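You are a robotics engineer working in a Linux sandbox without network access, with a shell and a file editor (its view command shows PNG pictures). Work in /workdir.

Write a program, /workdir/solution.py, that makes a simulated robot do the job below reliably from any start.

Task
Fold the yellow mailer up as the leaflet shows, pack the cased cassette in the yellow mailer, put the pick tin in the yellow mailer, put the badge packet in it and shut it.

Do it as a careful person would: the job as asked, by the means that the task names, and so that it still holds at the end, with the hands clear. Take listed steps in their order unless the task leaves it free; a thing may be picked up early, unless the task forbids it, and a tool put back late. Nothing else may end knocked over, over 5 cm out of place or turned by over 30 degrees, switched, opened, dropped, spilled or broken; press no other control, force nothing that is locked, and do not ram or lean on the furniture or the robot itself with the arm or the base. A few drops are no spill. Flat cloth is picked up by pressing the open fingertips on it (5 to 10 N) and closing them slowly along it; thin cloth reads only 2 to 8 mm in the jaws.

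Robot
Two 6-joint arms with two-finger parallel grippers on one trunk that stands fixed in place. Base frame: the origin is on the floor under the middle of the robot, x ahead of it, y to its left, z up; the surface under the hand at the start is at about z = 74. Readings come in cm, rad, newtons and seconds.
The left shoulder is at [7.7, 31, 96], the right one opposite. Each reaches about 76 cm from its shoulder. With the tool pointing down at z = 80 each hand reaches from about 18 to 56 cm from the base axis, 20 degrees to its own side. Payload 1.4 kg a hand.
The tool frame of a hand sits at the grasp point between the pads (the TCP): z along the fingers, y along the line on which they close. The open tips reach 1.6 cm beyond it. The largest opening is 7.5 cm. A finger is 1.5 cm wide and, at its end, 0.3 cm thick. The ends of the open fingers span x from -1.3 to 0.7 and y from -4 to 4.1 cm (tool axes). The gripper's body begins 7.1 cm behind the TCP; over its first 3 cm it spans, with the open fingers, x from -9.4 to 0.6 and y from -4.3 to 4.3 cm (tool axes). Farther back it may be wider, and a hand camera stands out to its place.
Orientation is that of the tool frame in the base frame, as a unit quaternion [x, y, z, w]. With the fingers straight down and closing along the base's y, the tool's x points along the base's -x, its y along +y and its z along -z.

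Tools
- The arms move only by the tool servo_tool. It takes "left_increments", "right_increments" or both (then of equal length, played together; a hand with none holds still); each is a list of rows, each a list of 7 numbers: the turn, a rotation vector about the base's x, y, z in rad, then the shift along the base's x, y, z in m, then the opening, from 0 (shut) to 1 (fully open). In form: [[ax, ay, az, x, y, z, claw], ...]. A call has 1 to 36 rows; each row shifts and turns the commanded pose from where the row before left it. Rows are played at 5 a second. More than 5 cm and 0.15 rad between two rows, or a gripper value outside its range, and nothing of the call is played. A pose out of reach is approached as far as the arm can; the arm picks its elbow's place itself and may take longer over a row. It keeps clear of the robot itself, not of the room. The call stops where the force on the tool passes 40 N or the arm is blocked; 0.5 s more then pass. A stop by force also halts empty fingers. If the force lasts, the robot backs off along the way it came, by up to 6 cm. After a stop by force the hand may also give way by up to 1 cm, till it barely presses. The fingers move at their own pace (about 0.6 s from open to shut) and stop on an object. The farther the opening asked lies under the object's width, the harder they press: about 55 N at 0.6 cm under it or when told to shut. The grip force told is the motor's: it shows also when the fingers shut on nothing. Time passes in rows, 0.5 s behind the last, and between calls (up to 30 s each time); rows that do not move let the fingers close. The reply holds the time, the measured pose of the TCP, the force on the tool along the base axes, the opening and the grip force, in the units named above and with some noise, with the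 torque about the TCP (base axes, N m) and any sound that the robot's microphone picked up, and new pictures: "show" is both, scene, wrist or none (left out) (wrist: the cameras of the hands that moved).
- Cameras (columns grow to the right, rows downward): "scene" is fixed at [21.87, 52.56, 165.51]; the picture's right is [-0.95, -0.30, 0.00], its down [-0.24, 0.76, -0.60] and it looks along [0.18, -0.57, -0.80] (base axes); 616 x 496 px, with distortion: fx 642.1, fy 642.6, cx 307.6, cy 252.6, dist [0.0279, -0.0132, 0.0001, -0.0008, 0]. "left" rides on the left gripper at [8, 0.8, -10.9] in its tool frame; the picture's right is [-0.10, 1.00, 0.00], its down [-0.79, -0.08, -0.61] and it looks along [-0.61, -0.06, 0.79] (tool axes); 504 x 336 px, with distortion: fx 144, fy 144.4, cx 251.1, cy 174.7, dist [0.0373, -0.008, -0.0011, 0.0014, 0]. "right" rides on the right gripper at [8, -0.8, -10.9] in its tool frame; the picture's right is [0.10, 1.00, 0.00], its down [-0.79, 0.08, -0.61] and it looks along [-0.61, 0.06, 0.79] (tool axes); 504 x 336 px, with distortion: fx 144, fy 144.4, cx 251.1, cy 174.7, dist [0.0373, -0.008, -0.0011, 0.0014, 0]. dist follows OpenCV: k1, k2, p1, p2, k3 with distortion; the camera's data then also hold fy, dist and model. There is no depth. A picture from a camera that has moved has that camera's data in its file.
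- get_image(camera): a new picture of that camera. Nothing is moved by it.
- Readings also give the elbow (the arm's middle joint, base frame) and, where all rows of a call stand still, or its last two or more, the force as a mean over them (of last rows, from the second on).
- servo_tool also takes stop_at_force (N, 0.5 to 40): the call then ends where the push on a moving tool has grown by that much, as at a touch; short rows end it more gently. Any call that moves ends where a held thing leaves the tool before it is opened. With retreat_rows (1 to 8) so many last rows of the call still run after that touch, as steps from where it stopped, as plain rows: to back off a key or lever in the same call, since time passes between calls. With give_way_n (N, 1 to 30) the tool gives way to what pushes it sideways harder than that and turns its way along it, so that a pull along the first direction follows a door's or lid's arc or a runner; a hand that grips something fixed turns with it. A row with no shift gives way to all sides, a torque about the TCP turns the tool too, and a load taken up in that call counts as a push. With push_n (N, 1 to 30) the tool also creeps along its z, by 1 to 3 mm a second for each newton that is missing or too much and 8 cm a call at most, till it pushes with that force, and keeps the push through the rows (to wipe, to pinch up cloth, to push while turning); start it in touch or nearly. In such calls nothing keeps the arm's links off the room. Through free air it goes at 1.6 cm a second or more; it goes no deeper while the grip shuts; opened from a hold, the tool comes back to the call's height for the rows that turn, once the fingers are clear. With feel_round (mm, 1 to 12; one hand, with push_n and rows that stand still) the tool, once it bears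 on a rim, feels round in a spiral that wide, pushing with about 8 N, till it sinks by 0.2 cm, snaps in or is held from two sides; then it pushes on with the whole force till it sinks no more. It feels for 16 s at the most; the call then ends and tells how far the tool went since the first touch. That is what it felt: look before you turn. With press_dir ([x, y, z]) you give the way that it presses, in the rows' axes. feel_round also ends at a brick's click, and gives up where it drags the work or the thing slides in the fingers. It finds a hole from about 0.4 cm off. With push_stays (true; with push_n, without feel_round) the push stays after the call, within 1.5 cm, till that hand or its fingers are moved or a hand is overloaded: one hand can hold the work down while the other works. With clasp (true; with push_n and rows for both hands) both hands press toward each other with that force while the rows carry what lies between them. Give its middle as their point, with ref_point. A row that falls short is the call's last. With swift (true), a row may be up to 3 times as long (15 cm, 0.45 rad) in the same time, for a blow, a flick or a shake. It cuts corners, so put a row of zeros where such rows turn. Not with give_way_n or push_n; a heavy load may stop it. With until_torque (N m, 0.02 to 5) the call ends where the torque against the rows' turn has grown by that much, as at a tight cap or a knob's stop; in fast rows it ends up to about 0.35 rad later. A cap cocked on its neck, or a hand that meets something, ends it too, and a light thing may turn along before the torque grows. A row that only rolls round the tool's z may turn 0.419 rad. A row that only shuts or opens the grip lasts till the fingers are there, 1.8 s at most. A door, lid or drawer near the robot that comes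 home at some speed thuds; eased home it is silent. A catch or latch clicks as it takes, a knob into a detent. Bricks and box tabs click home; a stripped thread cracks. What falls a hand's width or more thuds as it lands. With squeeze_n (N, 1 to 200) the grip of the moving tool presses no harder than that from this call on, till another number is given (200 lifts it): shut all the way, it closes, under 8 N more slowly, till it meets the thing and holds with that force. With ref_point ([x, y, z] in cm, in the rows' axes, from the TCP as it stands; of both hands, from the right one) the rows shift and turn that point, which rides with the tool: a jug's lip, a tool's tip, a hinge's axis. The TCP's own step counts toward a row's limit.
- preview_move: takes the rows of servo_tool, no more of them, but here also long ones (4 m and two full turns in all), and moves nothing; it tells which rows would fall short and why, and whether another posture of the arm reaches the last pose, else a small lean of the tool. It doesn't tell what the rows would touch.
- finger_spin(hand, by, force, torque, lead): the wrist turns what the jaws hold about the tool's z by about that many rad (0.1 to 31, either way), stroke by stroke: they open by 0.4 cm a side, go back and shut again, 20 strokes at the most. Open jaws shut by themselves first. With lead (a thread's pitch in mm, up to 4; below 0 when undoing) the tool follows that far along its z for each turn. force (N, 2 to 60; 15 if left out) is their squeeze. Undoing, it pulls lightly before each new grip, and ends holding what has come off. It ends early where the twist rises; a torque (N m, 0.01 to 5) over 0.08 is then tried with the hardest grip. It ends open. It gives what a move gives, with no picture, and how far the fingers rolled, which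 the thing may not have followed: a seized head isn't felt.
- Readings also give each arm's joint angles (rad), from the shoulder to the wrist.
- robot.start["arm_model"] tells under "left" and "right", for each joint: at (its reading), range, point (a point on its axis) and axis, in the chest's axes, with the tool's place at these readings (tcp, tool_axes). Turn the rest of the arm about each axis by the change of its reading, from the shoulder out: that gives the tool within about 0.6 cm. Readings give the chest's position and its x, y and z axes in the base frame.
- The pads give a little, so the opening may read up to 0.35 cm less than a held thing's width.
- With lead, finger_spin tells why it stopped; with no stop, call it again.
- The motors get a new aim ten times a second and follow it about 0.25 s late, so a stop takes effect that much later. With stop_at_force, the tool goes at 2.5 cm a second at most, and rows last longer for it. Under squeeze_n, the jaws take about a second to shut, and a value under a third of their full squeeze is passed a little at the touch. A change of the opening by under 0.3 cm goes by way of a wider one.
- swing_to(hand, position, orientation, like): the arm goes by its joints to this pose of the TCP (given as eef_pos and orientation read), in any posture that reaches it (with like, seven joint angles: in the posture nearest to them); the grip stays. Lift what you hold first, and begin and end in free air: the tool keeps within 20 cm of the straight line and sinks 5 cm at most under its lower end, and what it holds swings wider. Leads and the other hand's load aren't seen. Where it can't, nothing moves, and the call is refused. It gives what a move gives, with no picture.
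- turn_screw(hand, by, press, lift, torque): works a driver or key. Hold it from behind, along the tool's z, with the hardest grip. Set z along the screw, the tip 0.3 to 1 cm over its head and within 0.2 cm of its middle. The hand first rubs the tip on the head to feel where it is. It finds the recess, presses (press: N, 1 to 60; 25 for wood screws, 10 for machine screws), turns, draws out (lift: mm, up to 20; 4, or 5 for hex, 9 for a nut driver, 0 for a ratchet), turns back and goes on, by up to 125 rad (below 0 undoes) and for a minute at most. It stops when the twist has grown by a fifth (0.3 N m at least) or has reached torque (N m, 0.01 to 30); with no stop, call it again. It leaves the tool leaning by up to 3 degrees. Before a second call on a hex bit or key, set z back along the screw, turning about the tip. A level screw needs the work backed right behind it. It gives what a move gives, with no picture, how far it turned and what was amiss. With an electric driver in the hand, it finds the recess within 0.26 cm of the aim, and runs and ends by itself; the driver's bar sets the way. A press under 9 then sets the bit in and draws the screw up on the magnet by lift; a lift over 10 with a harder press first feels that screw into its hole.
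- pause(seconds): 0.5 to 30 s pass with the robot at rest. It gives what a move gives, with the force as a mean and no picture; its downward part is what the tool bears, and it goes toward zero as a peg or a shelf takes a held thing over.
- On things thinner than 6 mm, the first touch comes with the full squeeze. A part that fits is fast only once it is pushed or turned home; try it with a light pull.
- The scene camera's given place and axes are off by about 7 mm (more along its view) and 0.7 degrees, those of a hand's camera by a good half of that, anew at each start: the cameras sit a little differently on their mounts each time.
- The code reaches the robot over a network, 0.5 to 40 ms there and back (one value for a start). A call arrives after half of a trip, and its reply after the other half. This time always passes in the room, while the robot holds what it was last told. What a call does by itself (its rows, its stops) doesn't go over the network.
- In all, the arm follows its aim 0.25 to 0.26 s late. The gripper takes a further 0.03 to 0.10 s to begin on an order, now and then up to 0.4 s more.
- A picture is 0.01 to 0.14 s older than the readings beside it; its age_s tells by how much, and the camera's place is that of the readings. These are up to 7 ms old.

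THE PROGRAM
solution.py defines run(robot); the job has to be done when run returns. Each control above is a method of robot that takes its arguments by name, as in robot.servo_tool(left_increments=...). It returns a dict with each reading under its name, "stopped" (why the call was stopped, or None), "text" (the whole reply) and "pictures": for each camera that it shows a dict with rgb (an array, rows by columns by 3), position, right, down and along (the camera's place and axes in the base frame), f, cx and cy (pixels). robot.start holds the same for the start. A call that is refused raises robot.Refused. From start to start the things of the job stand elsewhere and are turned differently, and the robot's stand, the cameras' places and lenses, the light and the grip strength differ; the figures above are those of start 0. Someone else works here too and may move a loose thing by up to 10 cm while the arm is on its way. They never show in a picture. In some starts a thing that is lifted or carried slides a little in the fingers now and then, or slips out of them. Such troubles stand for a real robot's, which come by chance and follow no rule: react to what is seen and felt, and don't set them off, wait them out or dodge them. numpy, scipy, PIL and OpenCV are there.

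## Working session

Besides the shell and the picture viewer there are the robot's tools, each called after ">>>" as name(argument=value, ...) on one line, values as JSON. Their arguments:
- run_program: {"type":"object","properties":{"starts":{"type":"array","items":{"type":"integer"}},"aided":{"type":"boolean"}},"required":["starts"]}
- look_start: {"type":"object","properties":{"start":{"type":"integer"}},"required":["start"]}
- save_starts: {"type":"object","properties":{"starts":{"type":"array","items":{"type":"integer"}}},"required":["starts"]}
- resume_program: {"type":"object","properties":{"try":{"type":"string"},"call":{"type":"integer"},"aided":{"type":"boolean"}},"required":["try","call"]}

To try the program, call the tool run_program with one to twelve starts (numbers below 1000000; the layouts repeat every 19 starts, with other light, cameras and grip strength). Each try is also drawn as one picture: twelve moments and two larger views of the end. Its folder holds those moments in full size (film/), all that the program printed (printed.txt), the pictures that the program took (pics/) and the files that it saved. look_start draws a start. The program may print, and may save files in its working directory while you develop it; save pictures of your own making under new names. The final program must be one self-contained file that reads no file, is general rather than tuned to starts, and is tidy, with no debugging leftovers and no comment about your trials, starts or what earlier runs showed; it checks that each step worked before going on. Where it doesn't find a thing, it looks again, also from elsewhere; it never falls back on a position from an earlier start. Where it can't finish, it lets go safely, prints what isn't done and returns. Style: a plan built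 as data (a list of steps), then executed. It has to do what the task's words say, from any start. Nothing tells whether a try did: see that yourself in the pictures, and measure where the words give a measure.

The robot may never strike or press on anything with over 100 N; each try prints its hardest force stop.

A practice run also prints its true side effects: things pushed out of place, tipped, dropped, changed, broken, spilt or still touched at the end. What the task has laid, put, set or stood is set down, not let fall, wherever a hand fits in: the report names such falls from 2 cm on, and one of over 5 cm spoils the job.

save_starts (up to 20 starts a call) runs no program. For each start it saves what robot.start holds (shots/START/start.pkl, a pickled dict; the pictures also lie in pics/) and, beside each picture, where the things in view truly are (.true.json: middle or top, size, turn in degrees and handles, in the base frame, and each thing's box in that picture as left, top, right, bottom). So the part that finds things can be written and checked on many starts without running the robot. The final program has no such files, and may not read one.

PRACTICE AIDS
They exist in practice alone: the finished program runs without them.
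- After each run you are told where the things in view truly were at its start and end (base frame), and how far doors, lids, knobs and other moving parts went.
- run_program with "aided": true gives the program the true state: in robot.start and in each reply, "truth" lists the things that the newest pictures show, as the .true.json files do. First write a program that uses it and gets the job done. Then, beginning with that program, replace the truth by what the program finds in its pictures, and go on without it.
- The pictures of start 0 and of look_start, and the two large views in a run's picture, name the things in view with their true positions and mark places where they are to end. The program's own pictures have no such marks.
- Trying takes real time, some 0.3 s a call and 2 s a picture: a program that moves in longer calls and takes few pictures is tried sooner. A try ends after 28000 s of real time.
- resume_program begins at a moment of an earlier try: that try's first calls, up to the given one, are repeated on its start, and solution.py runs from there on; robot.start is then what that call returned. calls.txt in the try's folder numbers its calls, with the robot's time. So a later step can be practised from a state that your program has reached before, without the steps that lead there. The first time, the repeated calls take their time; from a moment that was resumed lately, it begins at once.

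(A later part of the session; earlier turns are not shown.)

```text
truly, at the end (base frame, cm): yellow mailer middle [39.2, -10.0, 74.1], turned -94.0 degrees; cased cassette middle [56.4, -41.2, 77.4], turned 9.0 degrees; yellow mailer inside top [39.6, -10.0, 74.3], turned -94.0 degrees; pick tin middle [47.0, 20.6, 74.8], turned 130.0 degrees; badge packet middle [68.2, 9.7, 74.8], turned -45.0 degrees; yellow mailer right wall top middle [37.9, -27.0, 74.1], turned to 0.0 degrees (shut 90.0, open 0.0); yellow mailer right outer wall middle [38.2, -23.0, 74.1], turned to -0.0 degrees (shut 90.0, open 0.0); yellow mailer right front ear middle [28.9, -20.9, 74.1], turned to -0.0 degrees (shut 90.0, open 0.0); yellow mailer right inner wall middle [37.6, -30.9, 74.1], turned to 0.0 degrees (shut 90.0, open 0.0); yellow mailer left inner wall middle [40.8, 10.8, 74.1], turned to 0.0 degrees (shut 90.0, open 0.0); yellow mailer left wall top middle [40.5, 6.9, 74.1], turned to 0.0 degrees (shut 90.0, open 0.0); yellow mailer right back ear middle [47.7, -22.3, 74.1], turned to 0.0 degrees (shut 90.0, open 0.0); yellow mailer left front ear middle [30.7, 2.3, 74.1], turned to -0.0 degrees (shut 90.0, open 0.0); yellow mailer left outer wall middle [40.2, 2.9, 74.1], turned to -0.0 degrees (shut 90.0, open 0.0); yellow mailer front wall middle [29.7, -9.3, 74.1], turned to -0.0 degrees (shut 90.0, open 0.0); blue plug middle [40.4, 32.7, 74.6], turned 0.0 degrees
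truly, parts that move: yellow mailer right front ear turns from 90 (shut) to 0 (open) degrees: -0 at the start, -0 to -0 on the way, -0 at the end; yellow mailer front wall turns from 90 (shut) to 0 (open) degrees: -0 at the start, -0 to -0 on the way, -0 at the end; yellow mailer right outer wall turns from 90 (shut) to 0 (open) degrees: -0 at the start, -0 to -0 on the way, -0 at the end; yellow mailer right wall top turns from 90 (shut) to 0 (open) degrees: 0 at the start, 0 to 0 on the way, 0 at the end; yellow mailer right inner wall turns from 90 (shut) to 0 (open) degrees: 0 at the start, 0 to 0 on the way, 0 at the end; yellow mailer left front ear turns from 90 (shut) to 0 (open) degrees: -0 at the start, -0 to -0 on the way, -0 at the end; yellow mailer left outer wall turns from 90 (shut) to 0 (open) degrees: -0 at the start, -0 to -0 on the way, -0 at the end; yellow mailer left wall top turns from 90 (shut) to 0 (open) degrees: 0 at the start, 0 to 0 on the way, 0 at the end
Not yet done: bring far things within reach.
Trouble (bring far things within reach): the arms stopped in row 15 (left hand): the force on the tool passed its limit at 40 N (the readings are from after the stop); the commanded pose is now the measured one.
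Not yet done: bring far things within reach.
Not yet done: bring far things within reach.
Not yet done: bring far things within reach.
Not yet done: bring far things within reach.
Not yet done: bring far things within reach.
FAILED at 1 bring far things within reach t 125.6

start 117: the program ran to its end; ended at 705 s after 509 calls; force stops 0; side effects: none; picture: runs/084_start117/film.png
truly, at the start (base frame, cm): yellow mailer middle [27.0, -15.1, 74.1], turned -89.0 degrees; cased cassette middle [37.2, -47.9, 77.4], turned -34.0 degrees; yellow mailer inside top [27.4, -15.1, 74.3], turned -89.0 degrees; pick tin middle [40.1, 9.1, 74.8], turned 110.0 degrees; badge packet middle [36.6, 20.7, 74.8], turned -138.0 degrees; yellow mailer left wall top middle [26.8, 1.9, 74.1], turned to 0.0 degrees (shut 90.0, open 0.0); yellow mailer left inner wall middle [26.7, 5.8, 74.1], turned to 0.0 degrees (shut 90.0, open 0.0); yellow mailer right back ear middle [36.6, -26.6, 74.1], turned to 0.0 degrees (shut 90.0, open 0.0); yellow mailer left outer wall middle [26.8, -2.1, 74.1], turned to -0.0 degrees (shut 90.0, open 0.0); yellow mailer right outer wall middle [27.2, -28.1, 74.1], turned to -0.0 degrees (shut 90.0, open 0.0); yellow mailer right wall top middle [27.2, -32.1, 74.1], turned to 0.0 degrees (shut 90.0, open 0.0); yellow mailer left back ear middle [36.2, -3.3, 74.1], turned to 0.0 degrees (shut 90.0, open 0.0); yellow mailer left front ear middle [17.4, -3.6, 74.1], turned to -0.0 degrees (shut 90.0, open 0.0); yellow mailer right lid wing middle [46.1, -25.8, 74.1], turned to 0.0 degrees (shut 90.0, open 0.0); yellow mailer right inner wall middle [27.3, -36.0, 74.1], turned to 0.0 degrees (shut 90.0, open 0.0); yellow mailer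 back wall middle [36.6, -15.0, 74.1], turned to -0.0 degrees (shut 90.0, open 0.0)
truly, at the end (base frame, cm): pick tin middle [36.9, -5.3, 75.1], turned -5.0 degrees; badge packet middle [37.1, 1.1, 75.1], turned 176.0 degrees; yellow mailer left wall top middle [39.5, 6.8, 81.5], turned to 84.8 degrees (shut 90.0, open 0.0); yellow mailer right wall top middle [38.3, -11.2, 81.5], turned to 87.9 degrees (shut 90.0, open 0.0); yellow mailer left front ear middle [35.9, 7.0, 77.9], turned to 89.5 degrees (shut 90.0, open 0.0); yellow mailer left outer wall middle [39.5, 7.1, 77.8], turned to 89.6 degrees (shut 90.0, open 0.0); yellow mailer left lid wing middle [40.2, 6.0, 78.9], turned to 89.1 degrees (shut 90.0, open 0.0); yellow mailer left inner wall middle [39.4, 6.4, 77.9], turned to 94.6 degrees (shut 90.0, open 0.0); yellow mailer right front ear middle [34.7, -11.0, 77.9], turned to 89.5 degrees (shut 90.0, open 0.0); yellow mailer right outer wall middle [38.2, -11.5, 77.8], turned to 89.6 degrees (shut 90.0, open 0.0); yellow mailer right lid wing middle [39.1, -10.5, 78.9], turned to 89.1 degrees (shut 90.0, open 0.0); yellow mailer right inner wall middle [38.3, -10.8, 77.9], turned to 91.6 degrees (shut 90.0, open 0.0); yellow mailer right back ear middle [41.9, -11.4, 77.9], turned to 89.5 degrees (shut 90.0, open 0.0); yellow mailer lid middle [39.8, -2.3, 81.6], turned to 93.8 degrees (shut 90.0, open 0.0); purple plug middle [28.4, 31.1, 74.6], turned 0.0 degrees; yellow mailer tuck flap middle [33.6, -1.9, 78.5], turned to 84.4 degrees (shut 90.0, open 0.0)
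truly, parts that move: yellow mailer left wall top turns from 90 (shut) to 0 (open) degrees: 0 at the start, -0.1 to 90.8 on the way, 84.8 at the end; yellow mailer left inner wall turns from 90 (shut) to 0 (open) degrees: 0 at the start, -0.1 to 120.8 on the way, 94.6 at the end; yellow mailer right back ear turns from 90 (shut) to 0 (open) degrees: 0 at the start, 0 to 172 on the way, 89.5 at the end; yellow mailer left outer wall turns from 90 (shut) to 0 (open) degrees: -0 at the start, -0.2 to 90.4 on the way, 89.6 at the end; yellow mailer right outer wall turns from 90 (shut) to 0 (open) degrees: -0 at the start, -0.2 to 90.4 on the way, 89.6 at the end; yellow mailer right wall top turns from 90 (shut) to 0 (open) degrees: 0 at the start, 0 to 90.4 on the way, 87.9 at the end; yellow mailer left back ear turns from 90 (shut) to 0 (open) degrees: 0 at the start, 0 to 172 on the way, 89.5 at the end; yellow mailer left front ear turns from 90 (shut) to 0 (open) degrees: -0 at the start, -17.8 to 164.6 on the way, 89.5 at the end
ALL DONE t 704.9

start 119: the program ran to its end; ended at 656 s after 495 calls; force stops 0; side effects: none; picture: runs/084_start119/film.png
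truly, at the start (base frame, cm): yellow mailer middle [36.1, -8.6, 74.1], turned -93.0 degrees; cased cassette middle [34.6, -37.5, 77.4], turned -16.0 degrees; yellow mailer inside top [36.5, -8.6, 74.3], turned -93.0 degrees; pick tin middle [32.4, 27.2, 74.8], turned 105.0 degrees; badge packet middle [51.2, 19.6, 74.8], turned -42.0 degrees; yellow mailer left inner wall middle [37.1, 12.3, 74.1], turned to 0.0 degrees (shut 90.0, open 0.0); yellow mailer right front ear middle [26.1, -19.8, 74.1], turned to -0.0 degrees (shut 90.0, open 0.0); yellow mailer left wall top middle [36.9, 8.4, 74.1], turned to 0.0 degrees (shut 90.0, open 0.0); yellow mailer front wall middle [26.6, -8.2, 74.1], turned to -0.0 degrees (shut 90.0, open 0.0); yellow mailer right outer wall middle [35.5, -21.6, 74.1], turned to -0.0 degrees (shut 90.0, open 0.0); yellow mailer left front ear middle [27.2, 3.5, 74.1], turned to -0.0 degrees (shut 90.0, open 0.0); yellow mailer left outer wall middle [36.7, 4.4, 74.1], turned to -0.0 degrees (shut 90.0, open 0.0); yellow mailer right wall top middle [35.3, -25.6, 74.1], turned to 0.0 degrees (shut 90.0, open 0.0); yellow mailer right inner wall middle [35.1, -29.5, 74.1], turned to 0.0 degrees (shut 90.0, open 0.0); yellow mailer right back ear middle [44.9, -20.7, 74.1], turned to 0.0 degrees (shut 90.0, open 0.0); yellow mailer back wall middle [45.7, -9.1, 74.1], turned to -0.0 degrees (shut 90.0, open 0.0)
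truly, at the end (base frame, cm): pick tin middle [36.7, -4.9, 75.1], turned 179.0 degrees; badge packet middle [36.7, 1.5, 75.1], turned -3.0 degrees; yellow mailer left wall top middle [39.1, 7.4, 81.5], turned to 86.6 degrees (shut 90.0, open 0.0); yellow mailer left front ear middle [35.5, 7.5, 77.9], turned to 89.5 degrees (shut 90.0, open 0.0); yellow mailer right wall top middle [38.5, -10.7, 81.5], turned to 88.5 degrees (shut 90.0, open 0.0); yellow mailer left lid wing middle [39.6, 6.6, 79.3], turned to 89.1 degrees (shut 90.0, open 0.0); yellow mailer left outer wall middle [39.1, 7.7, 77.8], turned to 89.6 degrees (shut 90.0, open 0.0); yellow mailer left inner wall middle [39.0, 7.0, 77.9], turned to 92.8 degrees (shut 90.0, open 0.0); yellow mailer right front ear middle [35.0, -10.5, 77.9], turned to 89.5 degrees (shut 90.0, open 0.0); yellow mailer right lid wing middle [39.2, -9.9, 79.3], turned to 89.1 degrees (shut 90.0, open 0.0); yellow mailer right outer wall middle [38.5, -11.0, 77.8], turned to 89.6 degrees (shut 90.0, open 0.0); yellow mailer right inner wall middle [38.5, -10.3, 77.9], turned to 90.9 degrees (shut 90.0, open 0.0); yellow mailer lid middle [39.7, -1.7, 82.0], turned to 89.7 degrees (shut 90.0, open 0.0); yellow mailer tuck flap middle [33.5, -1.5, 79.3], turned to 87.8 degrees (shut 90.0, open 0.0); yellow mailer front wall middle [32.6, -1.5, 77.8], turned to 85.7 degrees (shut 90.0, open 0.0); yellow mailer back wall middle [45.0, -1.8, 77.8], turned to 84.7 degrees (shut 90.0, open 0.0)
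truly, parts that move: yellow mailer left inner wall turns from 90 (shut) to 0 (open) degrees: 0 at the start, -0.1 to 119.9 on the way, 92.8 at the end; yellow mailer right front ear turns from 90 (shut) to 0 (open) degrees: -0 at the start, -21.5 to 164.5 on the way, 89.5 at the end; yellow mailer left wall top turns from 90 (shut) to 0 (open) degrees: 0 at the start, -0.4 to 99 on the way, 86.6 at the end; yellow mailer front wall turns from 90 (shut) to 0 (open) degrees: -0 at the start, -0 to 144.4 on the way, 85.7 at the end; yellow mailer right outer wall turns from 90 (shut) to 0 (open) degrees: -0 at the start, -0.1 to 90.4 on the way, 89.6 at the end; yellow mailer left front ear turns from 90 (shut) to 0 (open) degrees: -0 at the start, -21.5 to 163.1 on the way, 89.5 at the end; yellow mailer left outer wall turns from 90 (shut) to 0 (open) degrees: -0 at the start, -0.1 to 90.4 on the way, 89.6 at the end; yellow mailer right wall top turns from 90 (shut) to 0 (open) degrees: 0 at the start, -0.6 to 91.5 on the way, 88.5 at the end
ALL DONE t 656.2

start 120: the program ran to its end; ended at 595 s after 430 calls; force stops 0; side effects: none; picture: runs/084_start120/film.png
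truly, at the start (base frame, cm): yellow mailer middle [32.6, -3.9, 74.1], turned -103.0 degrees; cased cassette middle [50.3, -36.3, 77.4], turned -44.0 degrees; yellow mailer inside top [33.0, -3.9, 74.3], turned -103.0 degrees; pick tin middle [27.3, 22.3, 74.8], turned -118.0 degrees; badge packet middle [37.1, 27.4, 74.8], turned -1.0 degrees; yellow mailer right outer wall middle [29.5, -16.5, 74.1], turned to -0.0 degrees (shut 90.0, open 0.0); yellow mailer right back ear middle [39.0, -17.4, 74.1], turned to 0.0 degrees (shut 90.0, open 0.0); yellow mailer right wall top middle [28.6, -20.4, 74.1], turned to 0.0 degrees (shut 90.0, open 0.0); yellow mailer back wall middle [41.9, -6.1, 74.1], turned to -0.0 degrees (shut 90.0, open 0.0); yellow mailer right front ear middle [20.7, -13.0, 74.1], turned to -0.0 degrees (shut 90.0, open 0.0); yellow mailer left front ear middle [26.1, 9.7, 74.1], turned to -0.0 degrees (shut 90.0, open 0.0); yellow mailer front wall middle [23.3, -1.6, 74.1], turned to -0.0 degrees (shut 90.0, open 0.0); yellow mailer left outer wall middle [35.6, 8.8, 74.1], turned to -0.0 degrees (shut 90.0, open 0.0); yellow mailer left wall top middle [36.5, 12.7, 74.1], turned to 0.0 degrees (shut 90.0, open 0.0); yellow mailer right inner wall middle [27.7, -24.2, 74.1], turned to 0.0 degrees (shut 90.0, open 0.0); yellow mailer left inner wall middle [37.4, 16.5, 74.1], turned to 0.0 degrees (shut 90.0, open 0.0)
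truly, at the end (base frame, cm): yellow mailer middle [32.1, -4.8, 74.1], turned -85.0 degrees; cased cassette middle [45.5, -36.0, 77.4], turned 59.0 degrees; yellow mailer inside top [32.5, -4.8, 74.3], turned -85.0 degrees; pick tin middle [27.5, 28.9, 74.8], turned 100.0 degrees; badge packet middle [37.1, 27.4, 74.8], turned -1.0 degrees; yellow mailer left lid wing middle [38.0, 6.7, 87.1], turned to -0.9 degrees (shut 90.0, open 0.0); yellow mailer right lid wing middle [39.9, -15.1, 87.1], turned to 0.1 degrees (shut 90.0, open 0.0); yellow mailer right wall top middle [32.9, -13.8, 81.5], turned to 89.7 degrees (shut 90.0, open 0.0); yellow mailer left wall top middle [31.3, 4.1, 81.5], turned to 87.7 degrees (shut 90.0, open 0.0); yellow mailer right outer wall middle [32.9, -14.2, 77.8], turned to 89.6 degrees (shut 90.0, open 0.0); yellow mailer right front ear middle [29.4, -14.1, 77.8], turned to 89.5 degrees (shut 90.0, open 0.0); yellow mailer right inner wall middle [32.9, -13.4, 77.9], turned to 89.7 degrees (shut 90.0, open 0.0); yellow mailer right back ear middle [36.4, -13.5, 77.9], turned to 89.5 degrees (shut 90.0, open 0.0); yellow mailer left back ear middle [34.8, 4.5, 77.9], turned to 89.5 degrees (shut 90.0, open 0.0); yellow mailer left outer wall middle [31.2, 4.5, 77.8], turned to 89.6 degrees (shut 90.0, open 0.0); yellow mailer left inner wall middle [31.3, 3.8, 77.9], turned to 91.7 degrees (shut 90.0, open 0.0)
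truly, parts that move: yellow mailer right outer wall turns from 90 (shut) to 0 (open) degrees: -0 at the start, -0.5 to 90.4 on the way, 89.6 at the end; yellow mailer right back ear turns from 90 (shut) to 0 (open) degrees: 0 at the start, 0 to 172 on the way, 89.5 at the end; yellow mailer right wall top turns from 90 (shut) to 0 (open) degrees: 0 at the start, -0.3 to 99.4 on the way, 89.7 at the end; yellow mailer back wall turns from 90 (shut) to 0 (open) degrees: -0 at the start, -0 to 92.3 on the way, 85.6 at the end; yellow mailer right front ear turns from 90 (shut) to 0 (open) degrees: -0 at the start, -23.9 to 165.1 on the way, 89.5 at the end; yellow mailer left front ear turns from 90 (shut) to 0 (open) degrees: -0 at the start, -23.9 to 164.7 on the way, 89.5 at the end; yellow mailer front wall turns from 90 (shut) to 0 (open) degrees: -0 at the start, -0 to 145.3 on the way, 86.1 at the end; yellow mailer left outer wall turns from 90 (shut) to 0 (open) degrees: -0 at the start, -0.4 to 90.4 on the way, 89.6 at the end
Trouble (roll the right wall in): the tabs of the right wall do not click home.
Not yet done: roll the right wall in.
Trouble (roll the right wall in): the tabs of the right wall do not click home.
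Not yet done: roll the right wall in.
Trouble (roll the right wall in): the arms fell short with the left hand.
Not yet done: roll the right wall in.
Trouble (roll the right wall in): the arms fell short with the left hand.
Not yet done: roll the right wall in.
Trouble (roll the right wall in): the arms fell short with the left hand.
Not yet done: roll the right wall in.
FAILED at 16 roll the right wall in t 594.8

start 121: the program ran to its end; ended at 735 s after 562 calls; force stops 0; side effects: none; picture: runs/084_start121/film.png
truly, at the start (base frame, cm): yellow mailer middle [44.4, -14.5, 74.1], turned -124.0 degrees; cased cassette middle [45.0, -46.0, 77.4], turned -12.0 degrees; yellow mailer inside top [44.7, -14.7, 74.3], turned -124.0 degrees; pick tin middle [44.7, 19.3, 74.8], turned -133.0 degrees; badge packet middle [33.5, 5.5, 74.8], turned -17.0 degrees; yellow mailer right wall top middle [34.9, -28.6, 74.1], turned to 0.0 degrees (shut 90.0, open 0.0); yellow mailer right inner wall middle [32.7, -31.8, 74.1], turned to 0.0 degrees (shut 90.0, open 0.0); yellow mailer right outer wall middle [37.1, -25.3, 74.1], turned to -0.0 degrees (shut 90.0, open 0.0); yellow mailer right front ear middle [30.1, -18.9, 74.1], turned to -0.0 degrees (shut 90.0, open 0.0); yellow mailer right back ear middle [45.6, -29.4, 74.1], turned to 0.0 degrees (shut 90.0, open 0.0); yellow mailer front wall middle [36.5, -9.2, 74.1], turned to -0.0 degrees (shut 90.0, open 0.0); yellow mailer left front ear middle [43.2, 0.4, 74.1], turned to -0.0 degrees (shut 90.0, open 0.0); yellow mailer back wall middle [52.3, -19.9, 74.1], turned to -0.0 degrees (shut 90.0, open 0.0); yellow mailer right lid wing middle [53.9, -34.2, 74.1], turned to 0.0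 degrees (shut 90.0, open 0.0); yellow mailer left outer wall middle [51.7, -3.8, 74.1], turned to -0.0 degrees (shut 90.0, open 0.0); yellow mailer left wall top middle [54.0, -0.5, 74.1], turned to 0.0 degrees (shut 90.0, open 0.0)
truly, at the end (base frame, cm): badge packet middle [36.5, 1.5, 75.1], turned -3.0 degrees; yellow mailer left wall top middle [38.3, 7.2, 81.5], turned to 84.6 degrees (shut 90.0, open 0.0); yellow mailer right wall top middle [37.6, -10.8, 81.5], turned to 84.4 degrees (shut 90.0, open 0.0); yellow mailer left front ear middle [34.9, 7.4, 77.8], turned to 89.5 degrees (shut 90.0, open 0.0); yellow mailer left outer wall middle [38.4, 7.6, 77.8], turned to 89.6 degrees (shut 90.0, open 0.0); yellow mailer left lid wing middle [39.1, 6.4, 78.9], turned to 89.1 degrees (shut 90.0, open 0.0); yellow mailer left inner wall middle [38.3, 6.8, 77.9], turned to 94.8 degrees (shut 90.0, open 0.0); yellow mailer right front ear middle [34.1, -10.7, 77.8], turned to 89.5 degrees (shut 90.0, open 0.0); yellow mailer right outer wall middle [37.6, -11.1, 77.8], turned to 89.6 degrees (shut 90.0, open 0.0); yellow mailer right lid wing middle [38.4, -10.1, 78.9], turned to 89.1 degrees (shut 90.0, open 0.0); yellow mailer right inner wall middle [37.6, -10.4, 77.9], turned to 95.0 degrees (shut 90.0, open 0.0); yellow mailer left back ear middle [41.9, 7.1, 77.9], turned to 89.5 degrees (shut 90.0, open 0.0); purple plug middle [38.4, 31.1, 74.6], turned 0.0 degrees; yellow mailer lid middle [38.8, -1.8, 81.6], turned to 94.0 degrees (shut 90.0, open 0.0); blue plug middle [35.4, 32.7, 74.6], turned 0.0 degrees; yellow mailer tuck flap middle [32.7, -1.6, 78.5], turned to 84.6 degrees (shut 90.0, open 0.0)
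truly, parts that move: yellow mailer right wall top turns from 90 (shut) to 0 (open) degrees: 0 at the start, -0.5 to 89.9 on the way, 84.4 at the end; yellow mailer right inner wall turns from 90 (shut) to 0 (open) degrees: 0 at the start, -0.1 to 120.1 on the way, 95 at the end; yellow mailer right outer wall turns from 90 (shut) to 0 (open) degrees: -0 at the start, -0.2 to 90.4 on the way, 89.6 at the end; yellow mailer right front ear turns from 90 (shut) to 0 (open) degrees: -0 at the start, -26.3 to 163.1 on the way, 89.5 at the end; yellow mailer right back ear turns from 90 (shut) to 0 (open) degrees: 0 at the start, 0 to 172 on the way, 89.5 at the end; yellow mailer front wall turns from 90 (shut) to 0 (open) degrees: -0 at the start, -0 to 146.1 on the way, 86.4 at the end; yellow mailer left front ear turns from 90 (shut) to 0 (open) degrees: -0 at the start, -26.3 to 163.1 on the way, 89.5 at the end; yellow mailer back wall turns from 90 (shut) to 0 (open) degrees: -0 at the start, -0 to 91.8 on the way, 84.4 at the end
Not yet done: square the blank up.
Not yet done: square the blank up.
Trouble (set the box in the middle): the left fingers read 0.0 cm.
Not yet done: set the box in the middle.
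ALL DONE t 734.7

start 125: the program ran to its end; ended at 718 s after 533 calls; force stops 0; side effects: none; picture: runs/084_start125/film.png
truly, at the start (base frame, cm): yellow mailer middle [36.1, -6.6, 74.1], turned -104.0 degrees; cased cassette middle [48.9, -35.2, 77.4], turned -15.0 degrees; yellow mailer inside top [36.5, -6.6, 74.3], turned -104.0 degrees; pick tin middle [42.4, 25.5, 74.8], turned -108.0 degrees; badge packet middle [32.8, 20.9, 74.8], turned 57.0 degrees; yellow mailer right outer wall middle [33.0, -19.2, 74.1], turned to -0.0 degrees (shut 90.0, open 0.0); yellow mailer right wall top middle [32.1, -23.1, 74.1], turned to 0.0 degrees (shut 90.0, open 0.0); yellow mailer right back ear middle [42.5, -20.1, 74.1], turned to 0.0 degrees (shut 90.0, open 0.0); yellow mailer right inner wall middle [31.2, -26.9, 74.1], turned to 0.0 degrees (shut 90.0, open 0.0); yellow mailer right front ear middle [24.2, -15.7, 74.1], turned to -0.0 degrees (shut 90.0, open 0.0); yellow mailer back wall middle [45.4, -8.8, 74.1], turned to -0.0 degrees (shut 90.0, open 0.0); yellow mailer front wall middle [26.8, -4.3, 74.1], turned to -0.0 degrees (shut 90.0, open 0.0); yellow mailer right lid wing middle [51.9, -21.6, 74.1], turned to 0.0 degrees (shut 90.0, open 0.0); yellow mailer left front ear middle [29.7, 7.0, 74.1], turned to -0.0 degrees (shut 90.0, open 0.0); yellow mailer lid middle [54.5, -11.0, 74.1], turned to -0.0 degrees (shut 90.0, open 0.0); yellow mailer left wall top middle [40.1, 10.0, 74.1], turned to 0.0 degrees (shut 90.0, open 0.0)
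truly, at the end (base frame, cm): yellow mailer left wall top middle [38.9, 7.4, 81.5], turned to 85.4 degrees (shut 90.0, open 0.0); yellow mailer left front ear middle [35.4, 7.4, 77.8], turned to 89.5 degrees (shut 90.0, open 0.0); yellow mailer right wall top middle [38.5, -10.7, 81.5], turned to 88.4 degrees (shut 90.0, open 0.0); yellow mailer left outer wall middle [39.0, 7.7, 77.8], turned to 89.6 degrees (shut 90.0, open 0.0); yellow mailer left inner wall middle [38.9, 7.0, 77.9], turned to 94.1 degrees (shut 90.0, open 0.0); yellow mailer left lid wing middle [39.8, 6.6, 78.6], turned to 89.2 degrees (shut 90.0, open 0.0); yellow mailer right front ear middle [35.0, -10.6, 77.8], turned to 89.5 degrees (shut 90.0, open 0.0); yellow mailer right outer wall middle [38.5, -11.0, 77.8], turned to 89.6 degrees (shut 90.0, open 0.0); yellow mailer right inner wall middle [38.5, -10.3, 77.9], turned to 91.1 degrees (shut 90.0, open 0.0); yellow mailer right lid wing middle [39.4, -9.9, 78.6], turned to 89.1 degrees (shut 90.0, open 0.0); yellow mailer lid middle [39.5, -1.7, 81.3], turned to 96.2 degrees (shut 90.0, open 0.0); yellow mailer tuck flap middle [33.5, -1.5, 77.9], turned to 82.7 degrees (shut 90.0, open 0.0); yellow mailer front wall middle [32.6, -1.5, 77.8], turned to 86.0 degrees (shut 90.0, open 0.0); yellow mailer back wall middle [45.0, -1.8, 77.8], turned to 84.8 degrees (shut 90.0, open 0.0); purple plug middle [33.4, 41.1, 74.6], turned 0.0 degrees; blue plug middle [30.4, 42.7, 74.6], turned 0.0 degrees
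truly, parts that move: yellow mailer right outer wall turns from 90 (shut) to 0 (open) degrees: -0 at the start, -0.2 to 90.4 on the way, 89.6 at the end; yellow mailer right wall top turns from 90 (shut) to 0 (open) degrees: 0 at the start, -0.5 to 99.3 on the way, 88.4 at the end; yellow mailer right back ear turns from 90 (shut) to 0 (open) degrees: 0 at the start, 0 to 172 on the way, 89.5 at the end; yellow mailer right inner wall turns from 90 (shut) to 0 (open) degrees: 0 at the start, -0.1 to 119.5 on the way, 91.1 at the end; yellow mailer right front ear turns from 90 (shut) to 0 (open) degrees: -0 at the start, -26.4 to 165.4 on the way, 89.5 at the end; yellow mailer back wall turns from 90 (shut) to 0 (open) degrees: -0 at the start, -0 to 92.3 on the way, 84.8 at the end; yellow mailer front wall turns from 90 (shut) to 0 (open) degrees: -0 at the start, -0 to 146.1 on the way, 86 at the end; yellow mailer right lid wing turns from 90 (shut) to 0 (open) degrees: 0 at the start, 0 to 94.8 on the way, 89.1 at the end
ALL DONE t 717.9

start 126: the program ran to its end; ended at 715 s after 538 calls; force stops 0; side effects: none; picture: runs/084_start126/film.png
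truly, at the start (base frame, cm): yellow mailer middle [34.1, -0.6, 74.1], turned -107.0 degrees; cased cassette middle [41.4, -32.4, 77.4], turned -41.0 degrees; yellow mailer inside top [34.5, -0.8, 74.3], turned -107.0 degrees; pick tin middle [59.6, 20.8, 74.8], turned 5.0 degrees; badge packet middle [48.0, 32.3, 74.8], turned 97.0 degrees; yellow mailer right outer wall middle [30.2, -13.1, 74.1], turned to -0.0 degrees (shut 90.0, open 0.0); yellow mailer right wall top middle [29.1, -16.9, 74.1], turned to 0.0 degrees (shut 90.0, open 0.0); yellow mailer right back ear middle [39.6, -14.6, 74.1], turned to 0.0 degrees (shut 90.0, open 0.0); yellow mailer right front ear middle [21.7, -9.0, 74.1], turned to -0.0 degrees (shut 90.0, open 0.0); yellow mailer right inner wall middle [27.9, -20.6, 74.1], turned to 0.0 degrees (shut 90.0, open 0.0); yellow mailer back wall middle [43.2, -3.5, 74.1], turned to -0.0 degrees (shut 90.0, open 0.0); yellow mailer left front ear middle [28.6, 13.3, 74.1], turned to -0.0 degrees (shut 90.0, open 0.0); yellow mailer front wall middle [25.0, 2.2, 74.1], turned to -0.0 degrees (shut 90.0, open 0.0); yellow mailer left outer wall middle [38.0, 11.8, 74.1], turned to -0.0 degrees (shut 90.0, open 0.0); yellow mailer left wall top middle [39.1, 15.6, 74.1], turned to 0.0 degrees (shut 90.0, open 0.0); yellow mailer right lid wing middle [48.9, -16.7, 74.1], turned to 0.0 degrees (shut 90.0, open 0.0)
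truly, at the end (base frame, cm): yellow mailer left wall top middle [39.1, 7.0, 81.5], turned to 86.0 degrees (shut 90.0, open 0.0); yellow mailer right wall top middle [39.6, -11.1, 81.5], turned to 88.2 degrees (shut 90.0, open 0.0); yellow mailer left front ear middle [35.6, 6.8, 77.8], turned to 89.5 degrees (shut 90.0, open 0.0); yellow mailer left outer wall middle [39.1, 7.3, 77.8], turned to 89.6 degrees (shut 90.0, open 0.0); yellow mailer left lid wing middle [39.8, 6.2, 78.8], turned to 89.1 degrees (shut 90.0, open 0.0); yellow mailer right front ear middle [36.1, -11.2, 77.8], turned to 89.5 degrees (shut 90.0, open 0.0); yellow mailer left inner wall middle [39.1, 6.6, 77.9], turned to 93.4 degrees (shut 90.0, open 0.0); yellow mailer right outer wall middle [39.6, -11.4, 77.8], turned to 89.6 degrees (shut 90.0, open 0.0); yellow mailer right lid wing middle [40.3, -10.3, 78.7], turned to 89.1 degrees (shut 90.0, open 0.0); yellow mailer right inner wall middle [39.6, -10.7, 77.9], turned to 91.3 degrees (shut 90.0, open 0.0); yellow mailer lid middle [40.1, -2.0, 81.5], turned to 94.2 degrees (shut 90.0, open 0.0); yellow mailer tuck flap middle [34.0, -2.2, 78.2], turned to 84.6 degrees (shut 90.0, open 0.0); yellow mailer front wall middle [33.2, -2.2, 77.8], turned to 86.0 degrees (shut 90.0, open 0.0); yellow mailer back wall middle [45.5, -1.9, 77.8], turned to 85.3 degrees (shut 90.0, open 0.0); purple plug middle [33.4, 46.1, 74.6], turned 0.0 degrees; blue plug middle [30.4, 47.7, 74.6], turned 0.0 degrees
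truly, parts that move: yellow mailer right outer wall turns from 90 (shut) to 0 (open) degrees: -0 at the start, -0.1 to 90.4 on the way, 89.6 at the end; yellow mailer right wall top turns from 90 (shut) to 0 (open) degrees: 0 at the start, -0.1 to 90.3 on the way, 88.2 at the end; yellow mailer right back ear turns from 90 (shut) to 0 (open) degrees: 0 at the start, 0 to 172 on the way, 89.5 at the end; yellow mailer right front ear turns from 90 (shut) to 0 (open) degrees: -0 at the start, -24 to 166.1 on the way, 89.5 at the end; yellow mailer right inner wall turns from 90 (shut) to 0 (open) degrees: 0 at the start, -0.1 to 115 on the way, 91.3 at the end; yellow mailer back wall turns from 90 (shut) to 0 (open) degrees: -0 at the start, -0 to 92.3 on the way, 85.3 at the end; yellow mailer left front ear turns from 90 (shut) to 0 (open) degrees: -0 at the start, -24 to 164.3 on the way, 89.5 at the end; yellow mailer front wall turns from 90 (shut) to 0 (open) degrees: -0 at the start, -0 to 145.3 on the way, 86 at the end
Trouble (pack the pick tin): the left fingers read 0.0 cm.
Not yet done: pack the pick tin.
ALL DONE t 714.9

start 127: the program ran to its end; ended at 752 s after 526 calls; force stops 0; side effects: none; picture: runs/084_start127/film.png
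truly, at the start (base frame, cm): yellow mailer middle [28.2, 2.4, 74.1], turned -107.0 degrees; cased cassette middle [47.6, -38.7, 77.4], turned -3.0 degrees; yellow mailer inside top [28.6, 2.3, 74.3], turned -107.0 degrees; pick tin middle [50.4, 20.3, 74.8], turned -64.0 degrees; badge packet middle [21.9, 33.7, 74.8], turned 34.0 degrees; yellow mailer left wall top middle [33.3, 18.6, 74.1], turned to 0.0 degrees (shut 90.0, open 0.0); yellow mailer left inner wall middle [34.4, 22.4, 74.1], turned to 0.0 degrees (shut 90.0, open 0.0); yellow mailer left outer wall middle [32.1, 14.8, 74.1], turned to -0.0 degrees (shut 90.0, open 0.0); yellow mailer left back ear middle [40.7, 10.7, 74.1], turned to 0.0 degrees (shut 90.0, open 0.0); yellow mailer left front ear middle [22.7, 16.3, 74.1], turned to -0.0 degrees (shut 90.0, open 0.0); yellow mailer right outer wall middle [24.3, -10.0, 74.1], turned to -0.0 degrees (shut 90.0, open 0.0); yellow mailer right back ear middle [33.7, -11.5, 74.1], turned to 0.0 degrees (shut 90.0, open 0.0); yellow mailer right wall top middle [23.1, -13.8, 74.1], turned to 0.0 degrees (shut 90.0, open 0.0); yellow mailer right front ear middle [15.7, -5.9, 74.1], turned to -0.0 degrees (shut 90.0, open 0.0); yellow mailer back wall middle [37.3, -0.5, 74.1], turned to -0.0 degrees (shut 90.0, open 0.0); yellow mailer right inner wall middle [22.0, -17.6, 74.1], turned to 0.0 degrees (shut 90.0, open 0.0)
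truly, at the end (base frame, cm): yellow mailer middle [32.9, -1.5, 74.1], turned -85.0 degrees; cased cassette middle [47.6, -38.7, 77.4], turned -3.0 degrees; yellow mailer inside top [33.3, -1.5, 74.3], turned -85.0 degrees; pick tin middle [45.8, 31.9, 74.8], turned 180.0 degrees; badge packet middle [23.6, 33.5, 74.8], turned -80.0 degrees; yellow mailer right lid wing middle [40.8, -11.8, 87.1], turned to -0.0 degrees (shut 90.0, open 0.0); yellow mailer left lid wing middle [38.8, 10.0, 87.1], turned to -1.0 degrees (shut 90.0, open 0.0); yellow mailer right wall top middle [33.7, -10.5, 81.5], turned to 90.2 degrees (shut 90.0, open 0.0); yellow mailer right outer wall middle [33.8, -10.9, 77.8], turned to 89.6 degrees (shut 90.0, open 0.0); yellow mailer left wall top middle [32.1, 7.4, 81.5], turned to 84.4 degrees (shut 90.0, open 0.0); yellow mailer right front ear middle [30.3, -10.8, 77.8], turned to 89.5 degrees (shut 90.0, open 0.0); yellow mailer right inner wall middle [33.7, -10.1, 77.9], turned to 89.2 degrees (shut 90.0, open 0.0); yellow mailer right back ear middle [37.2, -10.2, 77.9], turned to 89.5 degrees (shut 90.0, open 0.0); yellow mailer left back ear middle [35.6, 7.8, 77.9], turned to 89.5 degrees (shut 90.0, open 0.0); yellow mailer left outer wall middle [32.0, 7.8, 77.8], turned to 89.6 degrees (shut 90.0, open 0.0); yellow mailer left inner wall middle [32.1, 7.1, 77.9], turned to 95.0 degrees (shut 90.0, open 0.0)
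truly, parts that move: yellow mailer left wall top turns from 90 (shut) to 0 (open) degrees: 0 at the start, -0.1 to 97.9 on the way, 84.4 at the end; yellow mailer left inner wall turns from 90 (shut) to 0 (open) degrees: 0 at the start, -0.1 to 119.6 on the way, 95 at the end; yellow mailer left outer wall turns from 90 (shut) to 0 (open) degrees: -0 at the start, -0.1 to 90.4 on the way, 89.6 at the end; yellow mailer left back ear turns from 90 (shut) to 0 (open) degrees: 0 at the start, 0 to 172 on the way, 89.5 at the end; yellow mailer left front ear turns from 90 (shut) to 0 (open) degrees: -0 at the start, -25.8 to 164.4 on the way, 89.5 at the end; yellow mailer right outer wall turns from 90 (shut) to 0 (open) degrees: -0 at the start, -0.1 to 90.4 on the way, 89.6 at the end; yellow mailer right back ear turns from 90 (shut) to 0 (open) degrees: 0 at the start, 0 to 172 on the way, 89.5 at the end; yellow mailer right wall top turns from 90 (shut) to 0 (open) degrees: 0 at the start, 0 to 99.4 on the way, 90.2 at the end
Trouble (make room for folding): the left fingers read 0.0 cm.
Not yet done: make room for folding.
Not yet done: raise the back wall halfway.
Trouble (roll the right wall in): the tabs of the right wall do not click home.
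Not yet done: roll the right wall in.
Trouble (roll the right wall in): the tabs of the right wall do not click home.
Not yet done: roll the right wall in.
Trouble (roll the right wall in): the tabs of the right wall do not click home.
Not yet done: roll the right wall in.
Trouble (roll the right wall in): the tabs of the right wall do not click home.
Not yet done: roll the right wall in.
Trouble (roll the right wall in): the arms fell short with the left hand.
Not yet done: roll the right wall in.
FAILED at 16 roll the right wall in t 751.4

start 129: the program ran to its end; ended at 705 s after 539 calls; force stops 0; side effects: none; picture: runs/084_start129/film.png
truly, at the start (base frame, cm): yellow mailer middle [36.4, -10.7, 74.1], turned -103.0 degrees; cased cassette middle [51.3, -36.2, 77.4], turned 2.0 degrees; yellow mailer inside top [36.8, -10.8, 74.3], turned -103.0 degrees; pick tin middle [56.3, 12.2, 74.8], turned -24.0 degrees; badge packet middle [38.5, 21.8, 74.8], turned -45.0 degrees; yellow mailer left front ear middle [29.8, 2.7, 74.1], turned to -0.0 degrees (shut 90.0, open 0.0); yellow mailer left inner wall middle [41.0, 9.7, 74.1], turned to 0.0 degrees (shut 90.0, open 0.0); yellow mailer left wall top middle [40.2, 5.8, 74.1], turned to 0.0 degrees (shut 90.0, open 0.0); yellow mailer left outer wall middle [39.3, 1.9, 74.1], turned to -0.0 degrees (shut 90.0, open 0.0); yellow mailer right outer wall middle [33.5, -23.4, 74.1], turned to -0.0 degrees (shut 90.0, open 0.0); yellow mailer right wall top middle [32.6, -27.3, 74.1], turned to 0.0 degrees (shut 90.0, open 0.0); yellow mailer right inner wall middle [31.8, -31.1, 74.1], turned to 0.0 degrees (shut 90.0, open 0.0); yellow mailer right front ear middle [24.7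, -20.0, 74.1], turned to -0.0 degrees (shut 90.0, open 0.0); yellow mailer right back ear middle [43.0, -24.2, 74.1], turned to 0.0 degrees (shut 90.0, open 0.0); yellow mailer front wall middle [27.1, -8.6, 74.1], turned to 0.0 degrees (shut 90.0, open 0.0); yellow mailer left back ear middle [48.2, -1.5, 74.1], turned to 0.0 degrees (shut 90.0, open 0.0)
truly, at the end (base frame, cm): yellow mailer middle [37.3, -0.9, 74.1], turned -89.0 degrees; pick tin middle [35.7, -4.1, 75.1], turned -1.0 degrees; badge packet middle [35.7, 2.1, 75.1], turned 1.0 degrees; yellow mailer left wall top middle [37.2, 8.1, 81.5], turned to 85.3 degrees (shut 90.0, open 0.0); yellow mailer right wall top middle [37.4, -10.0, 81.5], turned to 87.9 degrees (shut 90.0, open 0.0); yellow mailer left lid wing middle [37.8, 7.3, 79.2], turned to 89.1 degrees (shut 90.0, open 0.0); yellow mailer left front ear middle [33.7, 8.0, 77.8], turned to 89.5 degrees (shut 90.0, open 0.0); yellow mailer left outer wall middle [37.2, 8.4, 77.8], turned to 89.6 degrees (shut 90.0, open 0.0); yellow mailer left inner wall middle [37.2, 7.7, 77.9], turned to 94.1 degrees (shut 90.0, open 0.0); yellow mailer right front ear middle [33.9, -10.0, 77.8], turned to 89.5 degrees (shut 90.0, open 0.0); yellow mailer right lid wing middle [38.0, -9.2, 79.2], turned to 89.1 degrees (shut 90.0, open 0.0); yellow mailer right outer wall middle [37.4, -10.3, 77.8], turned to 89.6 degrees (shut 90.0, open 0.0); yellow mailer right inner wall middle [37.4, -9.6, 77.9], turned to 91.5 degrees (shut 90.0, open 0.0); yellow mailer lid middle [38.1, -0.9, 81.9], turned to 90.3 degrees (shut 90.0, open 0.0); yellow mailer tuck flap middle [32.0, -1.0, 79.1], turned to 87.6 degrees (shut 90.0, open 0.0); yellow mailer front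 wall middle [31.2, -1.0, 77.8], turned to 86.1 degrees (shut 90.0, open 0.0)
truly, parts that move: yellow mailer left front ear turns from 90 (shut) to 0 (open) degrees: -0 at the start, -25.2 to 166.3 on the way, 89.5 at the end; yellow mailer left inner wall turns from 90 (shut) to 0 (open) degrees: 0 at the start, -0.1 to 117.9 on the way, 94.1 at the end; yellow mailer left wall top turns from 90 (shut) to 0 (open) degrees: 0 at the start, -0.7 to 99.4 on the way, 85.3 at the end; yellow mailer left outer wall turns from 90 (shut) to 0 (open) degrees: -0 at the start, -0 to 90.4 on the way, 89.6 at the end; yellow mailer right outer wall turns from 90 (shut) to 0 (open) degrees: -0 at the start, -0.1 to 90.4 on the way, 89.6 at the end; yellow mailer right wall top turns from 90 (shut) to 0 (open) degrees: 0 at the start, -0.1 to 90.4 on the way, 87.9 at the end; yellow mailer right inner wall turns from 90 (shut) to 0 (open) degrees: 0 at the start, -0.2 to 119.8 on the way, 91.5 at the end; yellow mailer right front ear turns from 90 (shut) to 0 (open) degrees: -0 at the start, -25.2 to 163.7 on the way, 89.5 at the end
Not yet done: square the blank up.
Not yet done: raise the back wall halfway.
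ALL DONE t 704.5

start 132: the program ran to its end; ended at 585 s after 425 calls; force stops 0; side effects: none; picture: runs/084_start132/film.png
truly, at the start (base frame, cm): yellow mailer middle [24.7, -12.9, 74.1], turned -79.0 degrees; cased cassette middle [50.4, -41.9, 77.4], turned -1.0 degrees; yellow mailer inside top [25.1, -12.8, 74.3], turned -79.0 degrees; pick tin middle [38.3, 17.5, 74.8], turned 12.0 degrees; badge packet middle [51.2, 7.6, 74.8], turned -22.0 degrees; yellow mailer right outer wall middle [27.2, -25.6, 74.1], turned to -0.0 degrees (shut 90.0, open 0.0); yellow mailer right wall top middle [27.9, -29.5, 74.1], turned to 0.0 degrees (shut 90.0, open 0.0); yellow mailer right back ear middle [36.2, -22.5, 74.1], turned to 0.0 degrees (shut 90.0, open 0.0); yellow mailer right inner wall middle [28.7, -33.4, 74.1], turned to 0.0 degrees (shut 90.0, open 0.0); yellow mailer left wall top middle [21.5, 3.8, 74.1], turned to 0.0 degrees (shut 90.0, open 0.0); yellow mailer left back ear middle [31.8, 0.3, 74.1], turned to 0.0 degrees (shut 90.0, open 0.0); yellow mailer left inner wall middle [20.8, 7.7, 74.1], turned to 0.0 degrees (shut 90.0, open 0.0); yellow mailer left outer wall middle [22.3, -0.1, 74.1], turned to -0.0 degrees (shut 90.0, open 0.0); yellow mailer right front ear middle [17.7, -26.1, 74.1], turned to -0.0 degrees (shut 90.0, open 0.0); yellow mailer back wall middle [34.1, -11.1, 74.1], turned to -0.0 degrees (shut 90.0, open 0.0); yellow mailer right lid wing middle [45.4, -20.0, 74.1], turned to 0.0 degrees (shut 90.0, open 0.0)
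truly, at the end (base frame, cm): yellow mailer middle [33.4, -6.4, 77.7], turned -78.0 degrees; cased cassette middle [50.4, -41.9, 77.4], turned -1.0 degrees; pick tin middle [51.9, 27.4, 74.8], turned -40.0 degrees; badge packet middle [56.5, 17.1, 74.8], turned -19.0 degrees; yellow mailer right front ear middle [34.4, -15.5, 83.5], turned to 86.1 degrees (shut 90.0, open 0.0); yellow mailer right wall top middle [37.0, -23.0, 77.8], turned to -0.1 degrees (shut 90.0, open 0.0); yellow mailer right inner wall middle [37.8, -26.8, 77.8], turned to 0.1 degrees (shut 90.0, open 0.0); yellow mailer right outer wall middle [36.2, -19.1, 77.8], turned to 0.2 degrees (shut 90.0, open 0.0); yellow mailer left wall top middle [31.0, 9.6, 79.0], turned to 153.5 degrees (shut 90.0, open 0.0); yellow mailer left front ear middle [30.6, 2.1, 83.4], turned to 92.3 degrees (shut 90.0, open 0.0); yellow mailer left outer wall middle [31.1, 6.4, 78.3], turned to 12.1 degrees (shut 90.0, open 0.0); yellow mailer left inner wall middle [31.4, 5.8, 78.5], turned to 25.8 degrees (shut 90.0, open 0.0); yellow mailer front wall middle [30.2, -7.0, 84.6], turned to 76.1 degrees (shut 90.0, open 0.0); yellow mailer left back ear middle [39.4, 4.7, 76.8], turned to 78.1 degrees (shut 90.0, open 0.0); yellow mailer right back ear middle [43.3, -13.4, 76.9], turned to 89.8 degrees (shut 90.0, open 0.0); purple plug middle [28.4, 31.1, 74.6], turned 0.0 degrees
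truly, parts that move: yellow mailer right outer wall turns from 90 (shut) to 0 (open) degrees: -0 at the start, -0.3 to 7.5 on the way, 0.2 at the end; yellow mailer right wall top turns from 90 (shut) to 0 (open) degrees: 0 at the start, -0.2 to 1 on the way, -0.1 at the end; yellow mailer right back ear turns from 90 (shut) to 0 (open) degrees: 0 at the start, 0 to 172 on the way, 89.8 at the end; yellow mailer right inner wall turns from 90 (shut) to 0 (open) degrees: 0 at the start, -0.1 to 0.2 on the way, 0.1 at the end; yellow mailer left wall top turns from 90 (shut) to 0 (open) degrees: 0 at the start, -0.4 to 154.2 on the way, 153.5 at the end; yellow mailer left back ear turns from 90 (shut) to 0 (open) degrees: 0 at the start, 0 to 172 on the way, 78.1 at the end; yellow mailer left inner wall turns from 90 (shut) to 0 (open) degrees: 0 at the start, -0.2 to 29 on the way, 25.8 at the end; yellow mailer left outer wall turns from 90 (shut) to 0 (open) degrees: -0 at the start, -0.3 to 90.3 on the way, 12.1 at the end
Not yet done: raise the back wall halfway.
Trouble (raise the back wall halfway): the mailer does not look as expected.
Not yet done: raise the back wall halfway.
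Trouble (roll the left wall in): the arms fell short with the left hand.
Not yet done: roll the left wall in.
Trouble (roll the left wall in): the arms fell short with the left hand.
Not yet done: roll the left wall in.
Trouble (roll the left wall in): the back wall did not come up.
Not yet done: roll the left wall in.
Trouble (roll the left wall in): the back wall did not come up.
Not yet done: roll the left wall in.
Trouble (roll the left wall in): the back wall did not come up.
Not yet done: roll the left wall in.
FAILED at 15 roll the left wall in t 584.5
```

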